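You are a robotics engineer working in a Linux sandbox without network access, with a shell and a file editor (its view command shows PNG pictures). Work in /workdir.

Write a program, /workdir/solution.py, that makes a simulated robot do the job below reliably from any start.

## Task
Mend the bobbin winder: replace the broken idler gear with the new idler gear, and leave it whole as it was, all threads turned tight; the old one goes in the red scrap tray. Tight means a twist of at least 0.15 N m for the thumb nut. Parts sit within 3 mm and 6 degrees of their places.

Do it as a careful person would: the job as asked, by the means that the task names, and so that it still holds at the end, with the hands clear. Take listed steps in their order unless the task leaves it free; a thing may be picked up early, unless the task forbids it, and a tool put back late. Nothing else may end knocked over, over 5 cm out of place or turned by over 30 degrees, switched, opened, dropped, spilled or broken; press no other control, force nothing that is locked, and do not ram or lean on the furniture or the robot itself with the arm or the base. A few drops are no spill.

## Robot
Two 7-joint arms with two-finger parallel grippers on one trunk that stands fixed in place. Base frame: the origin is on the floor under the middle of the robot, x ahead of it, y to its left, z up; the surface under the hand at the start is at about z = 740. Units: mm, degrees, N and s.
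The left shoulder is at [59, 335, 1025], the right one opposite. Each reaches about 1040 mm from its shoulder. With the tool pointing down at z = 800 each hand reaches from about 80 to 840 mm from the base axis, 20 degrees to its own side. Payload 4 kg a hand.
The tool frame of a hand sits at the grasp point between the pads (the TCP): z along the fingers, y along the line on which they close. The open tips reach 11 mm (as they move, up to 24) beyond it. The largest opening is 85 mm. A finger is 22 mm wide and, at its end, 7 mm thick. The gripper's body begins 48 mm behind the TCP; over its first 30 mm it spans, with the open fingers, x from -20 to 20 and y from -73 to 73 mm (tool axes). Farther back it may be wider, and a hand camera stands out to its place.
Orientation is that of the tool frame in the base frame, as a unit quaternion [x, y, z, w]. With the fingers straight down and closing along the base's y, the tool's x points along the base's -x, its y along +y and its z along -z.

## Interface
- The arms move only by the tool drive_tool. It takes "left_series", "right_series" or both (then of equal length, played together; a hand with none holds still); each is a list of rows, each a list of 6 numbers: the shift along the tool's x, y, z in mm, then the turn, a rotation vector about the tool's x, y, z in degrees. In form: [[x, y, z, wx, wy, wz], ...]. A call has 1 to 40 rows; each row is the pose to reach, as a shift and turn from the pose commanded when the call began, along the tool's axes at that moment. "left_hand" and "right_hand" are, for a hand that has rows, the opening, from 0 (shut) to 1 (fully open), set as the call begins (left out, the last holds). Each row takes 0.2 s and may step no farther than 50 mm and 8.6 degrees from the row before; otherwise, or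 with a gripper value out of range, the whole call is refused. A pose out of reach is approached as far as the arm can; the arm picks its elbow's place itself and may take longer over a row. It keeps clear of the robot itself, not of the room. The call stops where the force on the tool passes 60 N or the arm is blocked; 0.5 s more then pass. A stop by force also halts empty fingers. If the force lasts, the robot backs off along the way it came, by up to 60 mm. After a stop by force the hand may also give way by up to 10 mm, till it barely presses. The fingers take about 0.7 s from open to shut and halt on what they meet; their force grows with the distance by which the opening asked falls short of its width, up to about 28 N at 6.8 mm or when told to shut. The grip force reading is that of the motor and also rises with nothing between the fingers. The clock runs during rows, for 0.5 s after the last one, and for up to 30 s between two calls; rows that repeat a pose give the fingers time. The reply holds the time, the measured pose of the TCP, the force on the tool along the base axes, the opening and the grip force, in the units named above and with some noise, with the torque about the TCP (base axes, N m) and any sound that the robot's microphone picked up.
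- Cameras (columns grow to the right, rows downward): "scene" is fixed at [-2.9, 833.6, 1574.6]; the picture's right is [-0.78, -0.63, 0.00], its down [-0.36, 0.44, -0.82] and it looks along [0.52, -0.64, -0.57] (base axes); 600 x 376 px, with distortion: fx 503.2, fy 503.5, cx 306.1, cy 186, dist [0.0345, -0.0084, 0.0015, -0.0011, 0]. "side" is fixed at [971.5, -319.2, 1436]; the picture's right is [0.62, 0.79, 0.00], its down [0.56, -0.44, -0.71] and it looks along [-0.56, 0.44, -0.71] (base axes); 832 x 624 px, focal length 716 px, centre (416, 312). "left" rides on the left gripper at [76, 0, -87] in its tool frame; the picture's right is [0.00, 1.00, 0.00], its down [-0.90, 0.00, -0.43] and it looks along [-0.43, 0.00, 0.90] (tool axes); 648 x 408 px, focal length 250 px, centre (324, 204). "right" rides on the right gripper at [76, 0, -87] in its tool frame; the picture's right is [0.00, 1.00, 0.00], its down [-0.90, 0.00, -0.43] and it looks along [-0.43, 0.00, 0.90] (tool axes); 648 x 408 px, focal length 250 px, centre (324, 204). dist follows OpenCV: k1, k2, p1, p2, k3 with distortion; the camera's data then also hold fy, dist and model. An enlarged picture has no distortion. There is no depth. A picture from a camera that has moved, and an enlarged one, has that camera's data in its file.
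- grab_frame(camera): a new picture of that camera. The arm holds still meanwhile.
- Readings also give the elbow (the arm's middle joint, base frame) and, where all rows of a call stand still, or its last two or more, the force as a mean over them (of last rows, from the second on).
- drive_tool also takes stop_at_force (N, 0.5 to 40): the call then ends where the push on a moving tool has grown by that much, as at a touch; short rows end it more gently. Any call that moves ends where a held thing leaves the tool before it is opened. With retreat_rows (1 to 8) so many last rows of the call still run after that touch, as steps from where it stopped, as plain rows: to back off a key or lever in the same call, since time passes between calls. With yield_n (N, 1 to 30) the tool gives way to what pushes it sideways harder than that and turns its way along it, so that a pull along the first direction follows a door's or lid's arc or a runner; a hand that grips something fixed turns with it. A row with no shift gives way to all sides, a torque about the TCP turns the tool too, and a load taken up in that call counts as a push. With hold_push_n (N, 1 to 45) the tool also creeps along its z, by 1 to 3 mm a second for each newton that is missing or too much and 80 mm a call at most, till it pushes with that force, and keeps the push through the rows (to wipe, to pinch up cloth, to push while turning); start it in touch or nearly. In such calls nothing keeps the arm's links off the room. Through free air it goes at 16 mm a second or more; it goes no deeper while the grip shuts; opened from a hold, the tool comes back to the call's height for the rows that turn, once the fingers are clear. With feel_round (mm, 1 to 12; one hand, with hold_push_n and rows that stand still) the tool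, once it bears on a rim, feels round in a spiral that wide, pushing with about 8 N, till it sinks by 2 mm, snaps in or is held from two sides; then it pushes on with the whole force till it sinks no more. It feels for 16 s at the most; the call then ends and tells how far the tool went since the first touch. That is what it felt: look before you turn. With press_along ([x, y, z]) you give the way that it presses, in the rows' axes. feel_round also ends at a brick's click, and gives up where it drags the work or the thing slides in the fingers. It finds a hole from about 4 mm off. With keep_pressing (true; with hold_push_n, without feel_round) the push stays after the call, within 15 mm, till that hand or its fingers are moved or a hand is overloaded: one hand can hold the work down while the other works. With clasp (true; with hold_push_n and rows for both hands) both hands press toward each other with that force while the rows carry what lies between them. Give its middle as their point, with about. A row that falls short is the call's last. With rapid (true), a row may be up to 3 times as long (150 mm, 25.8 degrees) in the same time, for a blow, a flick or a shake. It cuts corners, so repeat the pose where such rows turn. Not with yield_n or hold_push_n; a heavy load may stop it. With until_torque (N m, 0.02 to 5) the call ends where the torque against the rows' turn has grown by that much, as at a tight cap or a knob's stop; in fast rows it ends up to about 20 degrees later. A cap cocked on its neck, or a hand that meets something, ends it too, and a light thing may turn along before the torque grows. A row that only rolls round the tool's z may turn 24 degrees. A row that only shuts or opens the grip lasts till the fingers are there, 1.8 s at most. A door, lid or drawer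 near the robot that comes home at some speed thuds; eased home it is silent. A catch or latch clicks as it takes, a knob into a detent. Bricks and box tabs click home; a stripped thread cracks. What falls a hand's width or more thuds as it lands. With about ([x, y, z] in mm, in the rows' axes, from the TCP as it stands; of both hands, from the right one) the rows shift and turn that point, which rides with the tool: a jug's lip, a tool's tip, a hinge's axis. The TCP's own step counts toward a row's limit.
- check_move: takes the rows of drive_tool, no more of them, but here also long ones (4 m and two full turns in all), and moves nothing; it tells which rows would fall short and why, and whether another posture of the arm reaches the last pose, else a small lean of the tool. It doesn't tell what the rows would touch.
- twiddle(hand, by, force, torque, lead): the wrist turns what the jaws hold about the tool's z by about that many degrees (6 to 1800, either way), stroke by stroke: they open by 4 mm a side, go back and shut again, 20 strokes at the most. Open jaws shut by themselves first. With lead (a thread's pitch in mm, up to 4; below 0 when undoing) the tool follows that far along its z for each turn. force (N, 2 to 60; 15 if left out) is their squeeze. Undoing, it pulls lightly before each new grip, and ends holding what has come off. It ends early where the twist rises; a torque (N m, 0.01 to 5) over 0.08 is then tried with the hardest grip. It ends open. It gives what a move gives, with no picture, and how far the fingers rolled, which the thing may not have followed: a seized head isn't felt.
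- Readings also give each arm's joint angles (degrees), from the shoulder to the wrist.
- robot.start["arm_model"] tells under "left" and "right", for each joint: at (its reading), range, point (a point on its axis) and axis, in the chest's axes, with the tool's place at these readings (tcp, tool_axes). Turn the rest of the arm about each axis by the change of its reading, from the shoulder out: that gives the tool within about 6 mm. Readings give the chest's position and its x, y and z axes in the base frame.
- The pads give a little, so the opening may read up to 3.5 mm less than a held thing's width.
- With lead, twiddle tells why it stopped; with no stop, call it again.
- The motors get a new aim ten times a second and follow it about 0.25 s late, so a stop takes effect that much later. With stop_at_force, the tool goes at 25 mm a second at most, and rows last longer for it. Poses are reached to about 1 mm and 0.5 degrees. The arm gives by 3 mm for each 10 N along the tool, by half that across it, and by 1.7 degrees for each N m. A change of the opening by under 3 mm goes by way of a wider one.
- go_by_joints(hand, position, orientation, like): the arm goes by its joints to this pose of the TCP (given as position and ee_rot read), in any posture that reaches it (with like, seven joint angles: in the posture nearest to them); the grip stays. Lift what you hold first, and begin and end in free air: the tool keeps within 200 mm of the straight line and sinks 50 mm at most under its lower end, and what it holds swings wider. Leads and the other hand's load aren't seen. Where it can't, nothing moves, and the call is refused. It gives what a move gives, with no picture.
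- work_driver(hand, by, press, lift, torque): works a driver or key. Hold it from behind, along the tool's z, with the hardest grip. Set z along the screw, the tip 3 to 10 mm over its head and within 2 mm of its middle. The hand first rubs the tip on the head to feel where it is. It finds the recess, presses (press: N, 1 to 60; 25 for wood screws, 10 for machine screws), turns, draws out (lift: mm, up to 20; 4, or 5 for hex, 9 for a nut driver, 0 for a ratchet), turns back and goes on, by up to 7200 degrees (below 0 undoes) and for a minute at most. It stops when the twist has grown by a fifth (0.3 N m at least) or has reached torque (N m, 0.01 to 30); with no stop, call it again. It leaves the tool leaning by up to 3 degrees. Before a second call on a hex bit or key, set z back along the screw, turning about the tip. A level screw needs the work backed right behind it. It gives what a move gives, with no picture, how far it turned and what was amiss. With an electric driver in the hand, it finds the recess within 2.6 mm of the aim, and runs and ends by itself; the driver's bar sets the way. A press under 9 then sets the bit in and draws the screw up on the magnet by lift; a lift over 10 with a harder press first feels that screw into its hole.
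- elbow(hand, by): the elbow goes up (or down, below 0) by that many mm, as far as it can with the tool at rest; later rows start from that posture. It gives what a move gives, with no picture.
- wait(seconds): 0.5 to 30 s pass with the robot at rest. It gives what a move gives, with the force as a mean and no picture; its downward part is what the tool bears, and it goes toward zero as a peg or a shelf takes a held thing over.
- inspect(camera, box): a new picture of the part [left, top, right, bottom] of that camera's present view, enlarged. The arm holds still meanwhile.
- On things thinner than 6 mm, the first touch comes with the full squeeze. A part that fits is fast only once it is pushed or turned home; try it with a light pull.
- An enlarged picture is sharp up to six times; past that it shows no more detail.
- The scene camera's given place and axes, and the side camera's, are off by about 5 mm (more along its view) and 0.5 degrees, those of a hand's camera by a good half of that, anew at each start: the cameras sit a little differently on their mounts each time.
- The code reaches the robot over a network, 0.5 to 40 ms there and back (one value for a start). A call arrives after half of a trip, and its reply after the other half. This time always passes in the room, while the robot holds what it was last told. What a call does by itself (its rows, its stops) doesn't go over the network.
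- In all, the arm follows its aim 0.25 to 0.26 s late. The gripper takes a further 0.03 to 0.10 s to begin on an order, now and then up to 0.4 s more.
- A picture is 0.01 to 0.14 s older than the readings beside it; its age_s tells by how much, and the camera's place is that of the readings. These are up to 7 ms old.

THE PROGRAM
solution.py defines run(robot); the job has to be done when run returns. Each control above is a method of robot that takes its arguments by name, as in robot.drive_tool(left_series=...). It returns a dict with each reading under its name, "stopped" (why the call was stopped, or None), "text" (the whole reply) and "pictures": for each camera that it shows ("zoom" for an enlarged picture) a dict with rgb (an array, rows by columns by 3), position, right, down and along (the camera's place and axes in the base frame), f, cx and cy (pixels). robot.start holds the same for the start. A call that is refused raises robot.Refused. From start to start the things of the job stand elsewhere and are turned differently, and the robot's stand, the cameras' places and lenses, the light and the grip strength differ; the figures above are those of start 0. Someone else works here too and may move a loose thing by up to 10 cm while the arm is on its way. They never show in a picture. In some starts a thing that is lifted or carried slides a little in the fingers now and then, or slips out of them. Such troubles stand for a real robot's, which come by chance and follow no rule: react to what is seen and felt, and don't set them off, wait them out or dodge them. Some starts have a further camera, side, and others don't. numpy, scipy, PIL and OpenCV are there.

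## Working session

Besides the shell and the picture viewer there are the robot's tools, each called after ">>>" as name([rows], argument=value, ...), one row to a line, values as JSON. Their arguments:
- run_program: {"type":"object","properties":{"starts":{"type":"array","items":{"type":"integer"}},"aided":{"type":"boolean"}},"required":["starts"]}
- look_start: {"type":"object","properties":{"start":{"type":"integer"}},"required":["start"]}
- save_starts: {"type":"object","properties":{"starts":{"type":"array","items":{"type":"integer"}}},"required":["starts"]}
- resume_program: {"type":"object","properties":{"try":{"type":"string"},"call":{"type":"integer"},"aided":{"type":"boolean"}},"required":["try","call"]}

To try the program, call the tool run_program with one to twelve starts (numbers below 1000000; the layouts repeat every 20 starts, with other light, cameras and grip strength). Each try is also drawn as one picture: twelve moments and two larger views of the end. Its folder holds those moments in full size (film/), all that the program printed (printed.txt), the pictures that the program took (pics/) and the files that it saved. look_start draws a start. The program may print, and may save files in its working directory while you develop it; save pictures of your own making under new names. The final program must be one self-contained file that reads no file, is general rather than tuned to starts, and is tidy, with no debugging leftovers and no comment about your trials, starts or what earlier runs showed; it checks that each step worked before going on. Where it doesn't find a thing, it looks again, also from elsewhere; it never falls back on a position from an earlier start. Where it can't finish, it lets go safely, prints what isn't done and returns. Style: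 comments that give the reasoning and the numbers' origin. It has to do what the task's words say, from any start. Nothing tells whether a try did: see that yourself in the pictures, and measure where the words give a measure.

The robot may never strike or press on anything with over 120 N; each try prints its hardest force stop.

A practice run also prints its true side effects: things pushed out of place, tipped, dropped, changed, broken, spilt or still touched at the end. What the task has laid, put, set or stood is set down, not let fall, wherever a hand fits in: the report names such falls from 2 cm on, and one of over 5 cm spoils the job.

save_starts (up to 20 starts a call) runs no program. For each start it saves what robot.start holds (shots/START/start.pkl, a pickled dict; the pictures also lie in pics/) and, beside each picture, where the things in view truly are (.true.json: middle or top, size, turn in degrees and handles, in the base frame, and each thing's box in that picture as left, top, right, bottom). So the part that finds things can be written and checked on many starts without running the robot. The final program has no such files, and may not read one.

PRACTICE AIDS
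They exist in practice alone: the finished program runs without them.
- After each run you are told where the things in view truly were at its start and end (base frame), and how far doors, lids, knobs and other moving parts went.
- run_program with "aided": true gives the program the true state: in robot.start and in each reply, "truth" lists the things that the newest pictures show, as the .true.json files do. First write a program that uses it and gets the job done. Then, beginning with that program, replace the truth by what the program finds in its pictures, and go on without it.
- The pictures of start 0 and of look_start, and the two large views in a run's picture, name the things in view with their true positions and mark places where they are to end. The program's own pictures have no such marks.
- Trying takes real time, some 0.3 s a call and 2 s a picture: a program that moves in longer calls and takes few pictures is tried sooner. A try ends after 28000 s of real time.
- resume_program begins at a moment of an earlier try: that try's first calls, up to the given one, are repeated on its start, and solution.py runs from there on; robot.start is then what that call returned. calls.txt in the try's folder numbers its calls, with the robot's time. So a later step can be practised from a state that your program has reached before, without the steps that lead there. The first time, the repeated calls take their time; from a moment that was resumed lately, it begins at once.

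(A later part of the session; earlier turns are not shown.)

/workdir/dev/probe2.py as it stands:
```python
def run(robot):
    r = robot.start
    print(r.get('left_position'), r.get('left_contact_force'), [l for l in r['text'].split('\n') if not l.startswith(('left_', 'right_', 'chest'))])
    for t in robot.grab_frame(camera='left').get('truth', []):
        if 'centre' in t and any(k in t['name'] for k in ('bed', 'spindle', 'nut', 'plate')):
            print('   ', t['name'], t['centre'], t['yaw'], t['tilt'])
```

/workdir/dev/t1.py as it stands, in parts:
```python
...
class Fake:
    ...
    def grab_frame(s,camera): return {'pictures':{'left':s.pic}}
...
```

>>> resume_program(try="039_start7007", call=348, aided=true)

```text
start 7007: the program ran to its end; ended at 612 s after 1 calls; force stops 0; side effects: winder nut1 is still touched; picture: runs/043_start7007/film.png
truly, at the start (base frame, mm): bobbin winder bed middle [551.0, 208.0, 773.0], turned -124.0 degrees; drive gear middle [571.0, 237.0, 784.0], turned -124.0 degrees; spindle gear middle [526.0, 173.0, 787.0], turned -124.0 degrees; idler gear middle [622.0, 442.0, 751.0], turned 154.0 degrees; bridge plate middle [551.0, 209.0, 790.0], turned -124.0 degrees; thumb nut middle [594.0, 272.0, 802.0], turned -124.0 degrees; thumb nut middle [508.0, 146.0, 802.0], turned -124.0 degrees; crank middle [557.0, 247.0, 820.0], turned -124.0 degrees; broken idler gear middle [543.0, 197.0, 773.0], turned -124.0 degrees; red scrap tray top [596.0, -107.0, 744.0], turned 109.0 degrees; scrap tray middle [596.0, -107.0, 748.0], turned -71.0 degrees; spares dish middle [497.0, 410.0, 748.0], turned -90.0 degrees
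truly, at the end (base frame, mm): bobbin winder bed middle [546.0, 207.0, 773.0], turned -126.0 degrees; drive gear middle [566.0, 235.0, 784.0], turned -126.0 degrees; spindle gear middle [520.0, 173.0, 787.0], turned -141.0 degrees; idler gear middle [538.0, 197.0, 773.0], turned 144.0 degrees; bridge plate middle [546.0, 208.0, 790.0], turned -126.0 degrees; thumb nut middle [591.0, 269.0, 802.0], turned 1.0 degrees; thumb nut middle [501.0, 147.0, 808.0], turned -59.0 degrees; crank middle [589.0, 371.0, 757.0], turned -124.0 degrees; spares dish middle [497.0, 410.0, 748.0], turned -90.0 degrees; bobbin winder leaflet middle [786.0, 203.0, 873.0], turned -94.0 degrees; scrap tray middle [596.0, -107.0, 748.0], turned -71.0 degrees
[500.6, 146.6, 825.3] [-4.9, 2.7, 1.5] ['time: 612.2', "left joints allow a turn about the tool's z of: [260.0, -200.0]"]
    bobbin winder bed [546.0, 207.0, 773.0] -126.0 0
    spindle gear [520.0, 173.0, 787.0] -141.0 0
    bridge plate [546.0, 208.0, 790.0] -126.0 0
    thumb nut [591.0, 269.0, 802.0] 1.0 0
    thumb nut [501.0, 147.0, 808.0] -59.0 0
```

```bash
cd /workdir && cp dev/final_v2.py solution.py && cmp solution.py dev/final_v2.py; python3 - <<'EOF'
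import cv2,numpy as np
d='runs/039_start7007/pics/'
ims=[]
for k in (376,383,384,388,451,452):
    im=cv2.resize(cv2.imread(d+'%d_zoom.png'%k),(486,306)); cv2.putText(im,str(k),(3,20),0,.7,(255,0,255),2); ims.append(im)
cv2.imwrite('dev/last.png',np.vstack([np.hstack(ims[:3]),np.hstack(ims[3:])]))
EOF
```

```text
(no output)
```

View /workdir/dev/last.png

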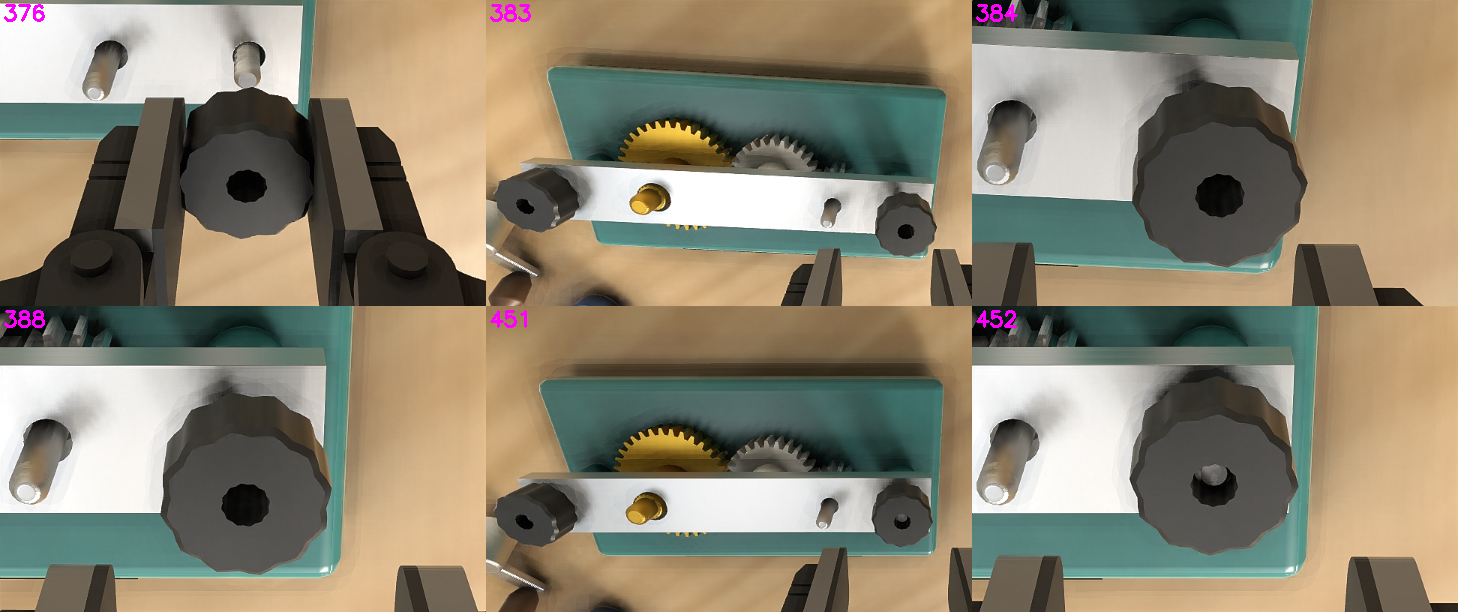

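```bash
cd /workdir && cp dev/probe2.py solution.py
```

```text
(no output)
```

>>> resume_program(try="039_start7007", call=337, aided=true)

```text
start 7007: the program ran to its end; ended at 601 s after 1 calls; force stops 0; side effects: none; picture: runs/044_start7007/film.png
truly, at the start (base frame, mm): bobbin winder bed middle [551.0, 208.0, 773.0], turned -124.0 degrees; drive gear middle [571.0, 237.0, 784.0], turned -124.0 degrees; spindle gear middle [526.0, 173.0, 787.0], turned -124.0 degrees; idler gear middle [622.0, 442.0, 751.0], turned 154.0 degrees; bridge plate middle [551.0, 209.0, 790.0], turned -124.0 degrees; thumb nut middle [594.0, 272.0, 802.0], turned -124.0 degrees; thumb nut middle [508.0, 146.0, 802.0], turned -124.0 degrees; crank middle [557.0, 247.0, 820.0], turned -124.0 degrees; broken idler gear middle [543.0, 197.0, 773.0], turned -124.0 degrees; red scrap tray top [596.0, -107.0, 744.0], turned 109.0 degrees; scrap tray middle [596.0, -107.0, 748.0], turned -71.0 degrees; spares dish middle [497.0, 410.0, 748.0], turned -90.0 degrees
truly, at the end (base frame, mm): bobbin winder bed middle [546.0, 207.0, 773.0], turned -126.0 degrees; drive gear middle [566.0, 235.0, 784.0], turned -126.0 degrees; spindle gear middle [520.0, 173.0, 787.0], turned -141.0 degrees; idler gear middle [538.0, 197.0, 773.0], turned 144.0 degrees; bridge plate middle [546.0, 208.0, 790.0], turned -126.0 degrees; thumb nut middle [591.0, 269.0, 802.0], turned 1.0 degrees; thumb nut middle [501.0, 147.0, 808.0], turned 34.0 degrees; crank middle [589.0, 371.0, 757.0], turned -124.0 degrees; spares dish middle [497.0, 410.0, 748.0], turned -90.0 degrees; bobbin winder leaflet middle [786.0, 203.0, 873.0], turned -94.0 degrees
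[502.7, 155.4, 862.3] [0.6, 0.4, 0.2] ['time: 600.9', "left joints allow a turn about the tool's z of: [220.0, -240.0]"]
    bobbin winder bed [546.0, 207.0, 773.0] -126.0 0
    spindle gear [520.0, 173.0, 787.0] -141.0 0
    bridge plate [546.0, 208.0, 790.0] -126.0 0
    thumb nut [591.0, 269.0, 802.0] 1.0 0
    thumb nut [501.0, 147.0, 808.0] 34.0 0
```

```bash
cd /workdir && cp dev/final_v2.py solution.py && cmp solution.py dev/final_v2.py
```

```text
(no output)
```

```bash
cd /workdir && cat > dev/probe3.py <<'EOF'
def show(tag, r):
    print(tag, r.get('time'), r.get('left_position'), r.get('left_ee_rot'), 'F', r.get('left_contact_force'), 'T', r.get('left_wrist_torque'), 'o', r.get('left_opening'), [l for l in r['text'].split('\n') if not l.startswith(('left_', 'right_', 'chest', 'time', 'left joints'))])
def run(robot):
    Z = [[0] * 6]
    show('start', robot.start)
    show('wait', robot.wait(seconds=1))
    show('still', robot.drive_tool(left_series=Z * 3))
    show('open', robot.drive_tool(left_series=Z * 3, left_hand=32 / 85))
    show('up', robot.drive_tool(left_series=[[0, 0, -15 * k, 0, 0, 0] for k in (1, 2, 3, 3)]))
    for t in robot.grab_frame(camera='left').get('truth', []):
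        if 'centre' in t and any(k in t['name'] for k in ('bed', 'spindle', 'nut')):
            print('   ', t['name'], t['centre'], t['yaw'], t['tilt'])
EOF
cp dev/probe3.py solution.py
```

```text
(no output)
```

>>> resume_program(try="039_start7007", call=336, aided=true)

```text
start 7007: the program ran to its end; ended at 604 s after 5 calls; force stops 0; side effects: none; picture: runs/045_start7007/film.png
truly, at the start (base frame, mm): bobbin winder bed middle [551.0, 208.0, 773.0], turned -124.0 degrees; drive gear middle [571.0, 237.0, 784.0], turned -124.0 degrees; spindle gear middle [526.0, 173.0, 787.0], turned -124.0 degrees; idler gear middle [622.0, 442.0, 751.0], turned 154.0 degrees; bridge plate middle [551.0, 209.0, 790.0], turned -124.0 degrees; thumb nut middle [594.0, 272.0, 802.0], turned -124.0 degrees; thumb nut middle [508.0, 146.0, 802.0], turned -124.0 degrees; crank middle [557.0, 247.0, 820.0], turned -124.0 degrees; broken idler gear middle [543.0, 197.0, 773.0], turned -124.0 degrees; red scrap tray top [596.0, -107.0, 744.0], turned 109.0 degrees; scrap tray middle [596.0, -107.0, 748.0], turned -71.0 degrees; spares dish middle [497.0, 410.0, 748.0], turned -90.0 degrees
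truly, at the end (base frame, mm): bobbin winder bed middle [546.0, 207.0, 773.0], turned -126.0 degrees; drive gear middle [566.0, 235.0, 784.0], turned -126.0 degrees; spindle gear middle [520.0, 173.0, 787.0], turned -135.0 degrees; idler gear middle [538.0, 197.0, 773.0], turned 144.0 degrees; bridge plate middle [546.0, 208.0, 790.0], turned -126.0 degrees; thumb nut middle [591.0, 269.0, 802.0], turned 1.0 degrees; thumb nut middle [501.0, 147.0, 808.0], turned 34.0 degrees; crank middle [589.0, 371.0, 757.0], turned -124.0 degrees; spares dish middle [497.0, 410.0, 748.0], turned -90.0 degrees; bobbin winder leaflet middle [786.0, 203.0, 873.0], turned -94.0 degrees
start 598.2 [502.6, 145.9, 823.4] [0.957, -0.291, 0.006, 0.007] F [-0.5, -8.6, 10.4] T [-0.06, -0.11, -0.01] o 21.9 ['the left tool went since the first touch: [-3.9, 1.4, -1.9]']
wait 599.7 [502.6, 146.0, 823.4] [0.957, -0.291, 0.006, 0.008] F [-1.2, -8.8, 9.9] T [-0.08, -0.07, 0.01] o 21.9 []
still 600.9 [502.6, 146.0, 823.4] [0.957, -0.291, 0.006, 0.007] F [-0.7, -8.7, 9.8] T [-0.11, -0.05, 0.05] o 21.9 []
open 602.6 [502.6, 145.9, 823.4] [0.957, -0.291, 0.006, 0.007] F [-0.6, -0.2, -0.8] T [-0.02, 0.03, 0.01] o 31.9 []
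up 604.0 [502.1, 154.5, 863.5] [0.958, -0.286, 0.001, 0.003] F [-0.2, 0.5, 0.5] T [0.01, -0.04, -0.02] o 31.9 []
    bobbin winder bed [546.0, 207.0, 773.0] -126.0 0
    spindle gear [520.0, 173.0, 787.0] -135.0 0
    thumb nut [591.0, 269.0, 802.0] 1.0 0
    thumb nut [501.0, 147.0, 808.0] 34.0 0
```

```bash
cd /workdir && cp dev/final_v2.py solution.py && cmp solution.py dev/final_v2.py
```

```text
(no output)
```

```bash
cd /workdir && cat > dev/probe4.py <<'EOF'
def show(tag, r):
    print(tag, r.get('time'), r.get('left_position'), 'F', r.get('left_contact_force'), 'o', r.get('left_opening'), [l[:200] for l in r['text'].split('\n') if not l.startswith(('left_', 'right_', 'chest', 'time', 'left joints'))])
def run(robot):
    Z = [[0] * 6]
    show('start', robot.start)
    show('fix', robot.drive_tool(FIX))
    show('open', robot.drive_tool(left_series=Z * 3, left_hand=32 / 85))
    show('up', robot.drive_tool(left_series=[[0, 0, -15 * k, 0, 0, 0] for k in (1, 2, 3, 3)]))
    for t in robot.grab_frame(camera='left').get('truth', []):
        if 'centre' in t and any(k in t['name'] for k in ('bed', 'spindle', 'nut')):
            print('   ', t['name'], t['centre'], t['yaw'], t['tilt'])
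EOF
sed 's/FIX/left_series=Z * 4, yield_n=1/' dev/probe4.py > solution.py
```

```text
(no output)
```

>>> resume_program(try="039_start7007", call=336, aided=true)

```text
start 7007: the program ran to its end; ended at 603 s after 4 calls; force stops 0; side effects: none; picture: runs/046_start7007/film.png
truly, at the start (base frame, mm): bobbin winder bed middle [551.0, 208.0, 773.0], turned -124.0 degrees; drive gear middle [571.0, 237.0, 784.0], turned -124.0 degrees; spindle gear middle [526.0, 173.0, 787.0], turned -124.0 degrees; idler gear middle [622.0, 442.0, 751.0], turned 154.0 degrees; bridge plate middle [551.0, 209.0, 790.0], turned -124.0 degrees; thumb nut middle [594.0, 272.0, 802.0], turned -124.0 degrees; thumb nut middle [508.0, 146.0, 802.0], turned -124.0 degrees; crank middle [557.0, 247.0, 820.0], turned -124.0 degrees; broken idler gear middle [543.0, 197.0, 773.0], turned -124.0 degrees; red scrap tray top [596.0, -107.0, 744.0], turned 109.0 degrees; scrap tray middle [596.0, -107.0, 748.0], turned -71.0 degrees; spares dish middle [497.0, 410.0, 748.0], turned -90.0 degrees
truly, at the end (base frame, mm): bobbin winder bed middle [546.0, 207.0, 773.0], turned -126.0 degrees; drive gear middle [566.0, 235.0, 784.0], turned -126.0 degrees; spindle gear middle [520.0, 172.0, 787.0], turned -131.0 degrees; idler gear middle [538.0, 197.0, 773.0], turned 144.0 degrees; bridge plate middle [546.0, 208.0, 790.0], turned -126.0 degrees; thumb nut middle [591.0, 269.0, 802.0], turned 1.0 degrees; thumb nut middle [501.0, 147.0, 808.0], turned 34.0 degrees; crank middle [589.0, 371.0, 757.0], turned -124.0 degrees; spares dish middle [497.0, 410.0, 748.0], turned -90.0 degrees; bobbin winder leaflet middle [786.0, 203.0, 873.0], turned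 -94.0 degrees
start 598.2 [502.6, 145.9, 823.4] F [-0.5, -8.6, 10.4] o 21.9 ['the left tool went since the first touch: [-3.9, 1.4, -1.9]']
fix 599.5 [502.6, 146.0, 823.4] F [-1.0, -8.7, 9.9] o 21.9 []
open 601.3 [502.6, 145.9, 823.4] F [0.1, 0.3, 0.0] o 32.0 []
up 602.6 [501.8, 154.4, 861.9] F [0.7, -0.1, -0.2] o 32.0 []
    bobbin winder bed [546.0, 207.0, 773.0] -126.0 0
    spindle gear [520.0, 172.0, 787.0] -131.0 0
    thumb nut [591.0, 269.0, 802.0] 1.0 0
    thumb nut [501.0, 147.0, 808.0] 34.0 0
```

```bash
cd /workdir && sed 's/FIX/left_series=Z * 2, hold_push_n=8, feel_round=1/' dev/probe4.py > solution.py
```

```text
(no output)
```

>>> resume_program(try="039_start7007", call=336, aided=true)

```text
start 7007: the program ran to its end; ended at 618 s after 4 calls; force stops 0; side effects: none; picture: runs/047_start7007/film.png
truly, at the start (base frame, mm): bobbin winder bed middle [551.0, 208.0, 773.0], turned -124.0 degrees; drive gear middle [571.0, 237.0, 784.0], turned -124.0 degrees; spindle gear middle [526.0, 173.0, 787.0], turned -124.0 degrees; idler gear middle [622.0, 442.0, 751.0], turned 154.0 degrees; bridge plate middle [551.0, 209.0, 790.0], turned -124.0 degrees; thumb nut middle [594.0, 272.0, 802.0], turned -124.0 degrees; thumb nut middle [508.0, 146.0, 802.0], turned -124.0 degrees; crank middle [557.0, 247.0, 820.0], turned -124.0 degrees; broken idler gear middle [543.0, 197.0, 773.0], turned -124.0 degrees; red scrap tray top [596.0, -107.0, 744.0], turned 109.0 degrees; scrap tray middle [596.0, -107.0, 748.0], turned -71.0 degrees; spares dish middle [497.0, 410.0, 748.0], turned -90.0 degrees
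truly, at the end (base frame, mm): bobbin winder bed middle [546.0, 207.0, 773.0], turned -126.0 degrees; drive gear middle [566.0, 235.0, 784.0], turned -126.0 degrees; spindle gear middle [520.0, 172.0, 787.0], turned -126.0 degrees; idler gear middle [538.0, 197.0, 773.0], turned 144.0 degrees; bridge plate middle [546.0, 208.0, 790.0], turned -126.0 degrees; thumb nut middle [591.0, 269.0, 802.0], turned 1.0 degrees; thumb nut middle [501.0, 147.0, 808.0], turned 35.0 degrees; crank middle [589.0, 371.0, 757.0], turned -124.0 degrees; bobbin winder leaflet middle [786.0, 203.0, 873.0], turned -94.0 degrees; spares dish middle [497.0, 410.0, 748.0], turned -90.0 degrees
start 598.2 [502.6, 145.9, 823.4] F [-0.5, -8.6, 10.4] o 21.9 ['the left tool went since the first touch: [-3.9, 1.4, -1.9]']
fix 614.9 [502.6, 146.0, 823.4] F [-0.5, -1.7, 9.4] o 21.9 ['the left tool went since the first touch: [0.0, 0.0, 0.0]']
open 616.7 [502.5, 145.9, 823.4] F [0.2, -0.1, 0.8] o 32.0 []
up 618.0 [501.5, 150.4, 863.3] F [-0.5, 0.0, 0.2] o 32.0 []
    bobbin winder bed [546.0, 207.0, 773.0] -126.0 0
    spindle gear [520.0, 172.0, 787.0] -126.0 0
    thumb nut [591.0, 269.0, 802.0] 1.0 0
    thumb nut [501.0, 147.0, 808.0] 35.0 0
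```

```bash
cd /workdir && sed 's/FIX/left_series=[[0, 0, 1, 0, 0, 0], [0, 0, 2, 0, 0, 0], [0, 0, 3, 0, 0, 0]], stop_at_force=.5/' dev/probe4.py > solution.py
```

```text
(no output)
```

>>> resume_program(try="039_start7007", call=336, aided=true)

```text
start 7007: the program ran to its end; ended at 602 s after 4 calls; force stops 0; side effects: none; picture: runs/048_start7007/film.png
truly, at the start (base frame, mm): bobbin winder bed middle [551.0, 208.0, 773.0], turned -124.0 degrees; drive gear middle [571.0, 237.0, 784.0], turned -124.0 degrees; spindle gear middle [526.0, 173.0, 787.0], turned -124.0 degrees; idler gear middle [622.0, 442.0, 751.0], turned 154.0 degrees; bridge plate middle [551.0, 209.0, 790.0], turned -124.0 degrees; thumb nut middle [594.0, 272.0, 802.0], turned -124.0 degrees; thumb nut middle [508.0, 146.0, 802.0], turned -124.0 degrees; crank middle [557.0, 247.0, 820.0], turned -124.0 degrees; broken idler gear middle [543.0, 197.0, 773.0], turned -124.0 degrees; red scrap tray top [596.0, -107.0, 744.0], turned 109.0 degrees; scrap tray middle [596.0, -107.0, 748.0], turned -71.0 degrees; spares dish middle [497.0, 410.0, 748.0], turned -90.0 degrees
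truly, at the end (base frame, mm): bobbin winder bed middle [546.0, 207.0, 773.0], turned -126.0 degrees; drive gear middle [566.0, 235.0, 784.0], turned -126.0 degrees; spindle gear middle [520.0, 172.0, 787.0], turned -126.0 degrees; idler gear middle [538.0, 197.0, 773.0], turned 144.0 degrees; bridge plate middle [546.0, 208.0, 790.0], turned -126.0 degrees; thumb nut middle [591.0, 269.0, 802.0], turned 1.0 degrees; thumb nut middle [501.0, 147.0, 808.0], turned 34.0 degrees; crank middle [589.0, 371.0, 757.0], turned -124.0 degrees; bobbin winder leaflet middle [786.0, 203.0, 873.0], turned -94.0 degrees; spares dish middle [497.0, 410.0, 748.0], turned -90.0 degrees
start 598.2 [502.6, 145.9, 823.4] F [-0.5, -8.6, 10.4] o 21.9 ['the left tool went since the first touch: [-3.9, 1.4, -1.9]']
fix 599.2 [502.6, 145.9, 823.4] F [0.1, 0.6, 1.1] o 21.9 ["stopped in row 3 (left hand): the force on the tool changed by as much as was asked; the commanded pose now lies on the row's line, as far along as the tool got"]
open 600.6 [502.6, 145.9, 823.4] F [-0.1, -0.2, -0.1] o 32.1 []
up 601.9 [501.8, 146.9, 868.9] F [-0.2, -0.8, -0.1] o 32.1 []
    bobbin winder bed [546.0, 207.0, 773.0] -126.0 0
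    spindle gear [520.0, 172.0, 787.0] -126.0 0
    thumb nut [591.0, 269.0, 802.0] 1.0 0
    thumb nut [501.0, 147.0, 808.0] 34.0 0
```

```bash
cd /workdir && cp dev/final_v2.py solution.py && cmp solution.py dev/final_v2.py
```

```text
(no output)
```

```bash
cd /workdir && ls && grep -n "def mount" -A75 src/e_job.py
```

```text
dev
pics
runs
shots
solution.py
src
start0
v
620:    def mount(self, part):
621-        """Slide a part onto its pin, and see that it has gone all the way down."""
622-        arm, bench = self.arm, self.bench
623-        rest = part.seat[2, 3] + (THREAD if part in bench.nuts else 0)
624-        for attempt in range(5):
625-            # The spindle, the highest pin, ends at 72.
626-            self.travel(shift(z=72 + part.sag - rest) @ self.seated(part))
627-            if not self.sight(bench.bed):
628-                continue
629-            # A slid part sits less firmly, so it is gripped anew; if that doesn't help, it goes on as measured.
630-            if bench.has_slid(part) and part.regrips < 3 or attempt == 3:
631-                part.regrips += 1
632-                self.put_aside(part)
633-                raise Trouble(f'the {part.name} needs a new grip')
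634-            goal = self.seated(part)
635-            above = shift(z=part.pin + 2.5 - rest) @ goal
636-            arm.follow([above], step=5, stop_at_force=TOUCH)
637-            arm.settle(above)
638-            DEV.truth(part.name.split()[-1], 'bed')  #DEV
639-            short = self.lower(goal)
640-            if short > 2:
641-                # A firmer push lets the pin's chamfer draw in what is up to 1 mm off.
642-                short = self.lower(goal, 3 * TOUCH)
643-            if short > 2:
644-                arm.drive([np.zeros(6)] * 2, hold_push_n=8, feel_round=4)
645-                DEV.note('   felt', (arm.pose - goal)[:3, 3], arm.reply['text'][-200:].split('\n')[-1])  #DEV
646-                self.check_grip()
647-                short = arm.pose[2, 3] - goal[2, 3]
648-            if -5 < short < 2:
649-                break
650-            if attempt == 1:
651-                self.find(bench.bed)
652-        else:
653-            raise Trouble(f"the {part.name} doesn't go onto its pin")
654-        if part is bench.crank:
655-            arm.rise(-5, step=1, stop_at_force=8)
656-        self.let_go(part, goal @ part.local, bench.bed)
657-        if not self.seen_down(part, rest - part.seat[2, 3]):
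658-            raise Trouble(f"the {part.name} isn't seen on its seat")
659-
660-    def seen_down(self, part, rest=0.):
661-        """Whether a part is seen on its pin, no higher than it should be. Such heights are good to 2 mm."""
662-        height = self.bench.height_on_pin(part) if self.bench.check(self.bench.bed) else None
663-        DEV.note('  mounted', part.name, height, DEV.pose(part.local)); DEV.truth(part.name.split()[-1], 'bed')  #DEV
664-        return height is not None and height < rest + 2.6
665-
666-    def withdraw(self):
667-        """Set down what the hand still holds, and leave the hand clear of everything."""
668-        arm = self.arm
669-        if self.held:
670-            with suppress(Trouble, Stuck):
671-                self.park(self.held)
672-        if self.held:
673-            arm.rise(-150, step=3, stop_at_force=TOUCH)
674-        arm.rise(max(0, self.bench.table + 220 - arm.pose[2, 3]), pause=3, opening=arm.opening + GAP)
675-
676-
677-def run(robot):
678-    robot = DEV.wrap(robot)  #DEV
679-    job = Job(robot)
680-    steps = job.steps()
681-    try:
682-        while steps:
683-            DEV.note('STEP', steps[0][0])  #DEV
684-            steps[0][1]()
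685-            steps.pop(0)
686-        print('The bobbin winder is mended.')
687-    except Exception as why:
688-        # Whatever has ended the job, the hand still has to let go and get clear.
689-        print(f'Stopped: {why}. Not done: ' + ', '.join(name for name, _ in steps) + '.')
690-        import traceback; DEV.note('STOPPED', traceback.format_exc())  #DEV
691-    job.withdraw()
692-    DEV.note('END'); DEV.close()  #DEV
```

```bash
cd /workdir && cat src/c_arm.py
```

```text
# ---------------------------------------------------------------- moving

class Arm:
    """One arm. Rows count from the pose last commanded, so that is kept track of as the aim."""

    def __init__(self, robot, side):
        self.robot, self.side, self.reply = robot, side, robot.start
        joint = np.array(robot.start['arm_model'][side]['point'][1])
        self.shoulder = np.array(robot.start['chest position']) + joint @ np.array(robot.start['chest axes'])
        self.offset = np.zeros(3)
        self.aim = self.pose

    def read(self, name):
        return np.array(self.reply[f'{self.side}_{name}'], float)

    @property
    def opening(self):
        return float(np.clip(self.read('opening'), 0, FULL_OPENING))

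    @property
    def pose(self):
        pose = shift(*self.read('position') + self.offset)
        pose[:3, :3] = Rotation.from_quat(self.read('ee_rot')).as_matrix()
        return pose

    def believe(self, pose):
        """Tie the readings to the tool's place in the newest picture; they differ by some 0.3 mm."""
        change = (pose - self.pose)[:3, 3]
        self.offset, self.aim = self.offset + change, shift(*change) @ self.aim

    def trust(self, share):
        """Move the aim by a share toward the measured pose, so that a lasting error is made up for."""
        self.aim = self.aim @ as_pose(share * as_row(inv(self.aim) @ self.pose))

    def easy_yaw(self, place):
        """The yaw at which the last joint is in the middle of its range, elbow up."""
        x, y = (place - self.shoulder)[:2]
        return 172 + 1.15 * math.degrees(math.atan2(y, x))

    def yaw(self, pose):
        """A pose's yaw, counted so that turning to it never crosses the last joint's stop."""
        easy = self.easy_yaw(pose[:3, 3])
        return easy + wrap(heading(pose) - easy)

    def outward(self, place):
        """The level direction from the shoulder to a place."""
        way = (place - self.shoulder) * (1, 1, 0)
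        return way / norm(way)

    def stretch(self, pose):
        """How far the wrist, 310 behind the TCP, is from the shoulder. The links of 421 and 314 span 243 to 735."""
        return norm(apply(pose, (0, 0, -310)) - self.shoulder)

    def reaches(self, pose):
        return 260 < self.stretch(pose) < 708 and abs(self.yaw(pose) - self.easy_yaw(pose[:3, 3])) < 155

    def cramp(self, pose):
        """By how much a pose folds the arm more than leaves every joint room."""
        return max(0, 290 - self.stretch(pose))

    def manages(self, goal):
        """Whether the arm can go to a pose; the robot is asked if a joint may run to its end."""
        if slant(goal) < 35 and not self.cramp(goal):
            return True
        back = inv(self.aim)
        rows = [as_row(back @ pose).tolist() for pose in self.between(self.aim, goal, 100, 20)]
        return 'fall short' not in self.robot.check_move(**{f'{self.side}_series': rows})['text']

    def between(self, start, end, step, swing):
        """Poses from start (left out) to end, at most step mm and swing degrees apart."""
        yaw = self.yaw(end) - self.yaw(start)
        rest = as_row(inv(start) @ turn(z=-yaw) @ end)[3:]
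        count = math.ceil(max(apart(start, end) / step, (abs(yaw) + norm(rest)) / swing, 1))
        return [moved_to(turn(z=yaw * t) @ start @ turn(*rest * t), start[:3, 3] * (1 - t) + end[:3, 3] * t)
                for t in np.arange(1, count + 1) / count]

    def drive(self, rows, opening=None, **options):
        """One call of drive_tool; returns why it stopped, or None."""
        rows = np.asarray(rows, float)
        options[f'{self.side}_series'] = rows.tolist()
        if opening is not None:
            options[f'{self.side}_hand'] = min(opening / FULL_OPENING, 1.)
        self.reply = self.robot.drive_tool(**options)
        self.aim = self.aim @ as_pose(rows[-1])
        DEV.err(self)  #DEV
        # A stop or a push leaves the commanded pose where the tool got to.
        reset = self.reply['stopped'] or 'hold_push_n' in options or apart(self.aim, self.pose) > 8
        self.trust(1 if reset else .25)
        return self.reply['stopped']

    def follow(self, poses, step=40., swing=8., pause=0, **options):
        """Go through the poses, after that many still rows; returns why it stopped, or None."""
        way = [self.aim] * pause
        for start, end in zip([self.aim, *poses], poses):
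            way += self.between(start, end, step, swing)
        for first in range(0, len(way), 40):
            back = inv(self.aim)
            stopped = self.drive([as_row(back @ pose) for pose in way[first:first + 40]], **options)
            if stopped:
                return stopped
        return None

    def rise(self, height, **options):
        """Go straight up, or down if below 0; returns why it stopped, or None."""
        return self.follow([shift(z=height) @ self.aim], **options)

    def settle(self, goal):
        """Nudge the tool onto a pose. The joints move in steps, which leave it about 1 mm off."""
        for _ in range(3):
            if norm(as_row(inv(self.pose) @ goal)[:2]) < .55:
                break
            self.trust(.5)
            self.follow([goal])
        DEV.note('   settled', _, as_row(inv(self.pose) @ goal))  #DEV

    def set_fingers(self, opening):
        self.drive([np.zeros(6)] * 2, opening)

    def unwind(self, goal, joints):
        """Go to a pose high in free air in a known posture, whatever posture the arm is in."""
        try:
            self.reply = self.robot.go_by_joints(
                hand=self.side, position=goal[:3, 3].tolist(), like=list(joints),
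                orientation=Rotation.from_matrix(goal[:3, :3]).as_quat().tolist())
            self.aim = self.pose
        except self.robot.Refused:
            DEV.note('go_by_joints refused')  #DEV
            self.follow([moved_to(self.aim, goal[:3, 3])])
        DEV.note('unwound', self.side, self.read('position'), self.read('joint angles'))  #DEV
```

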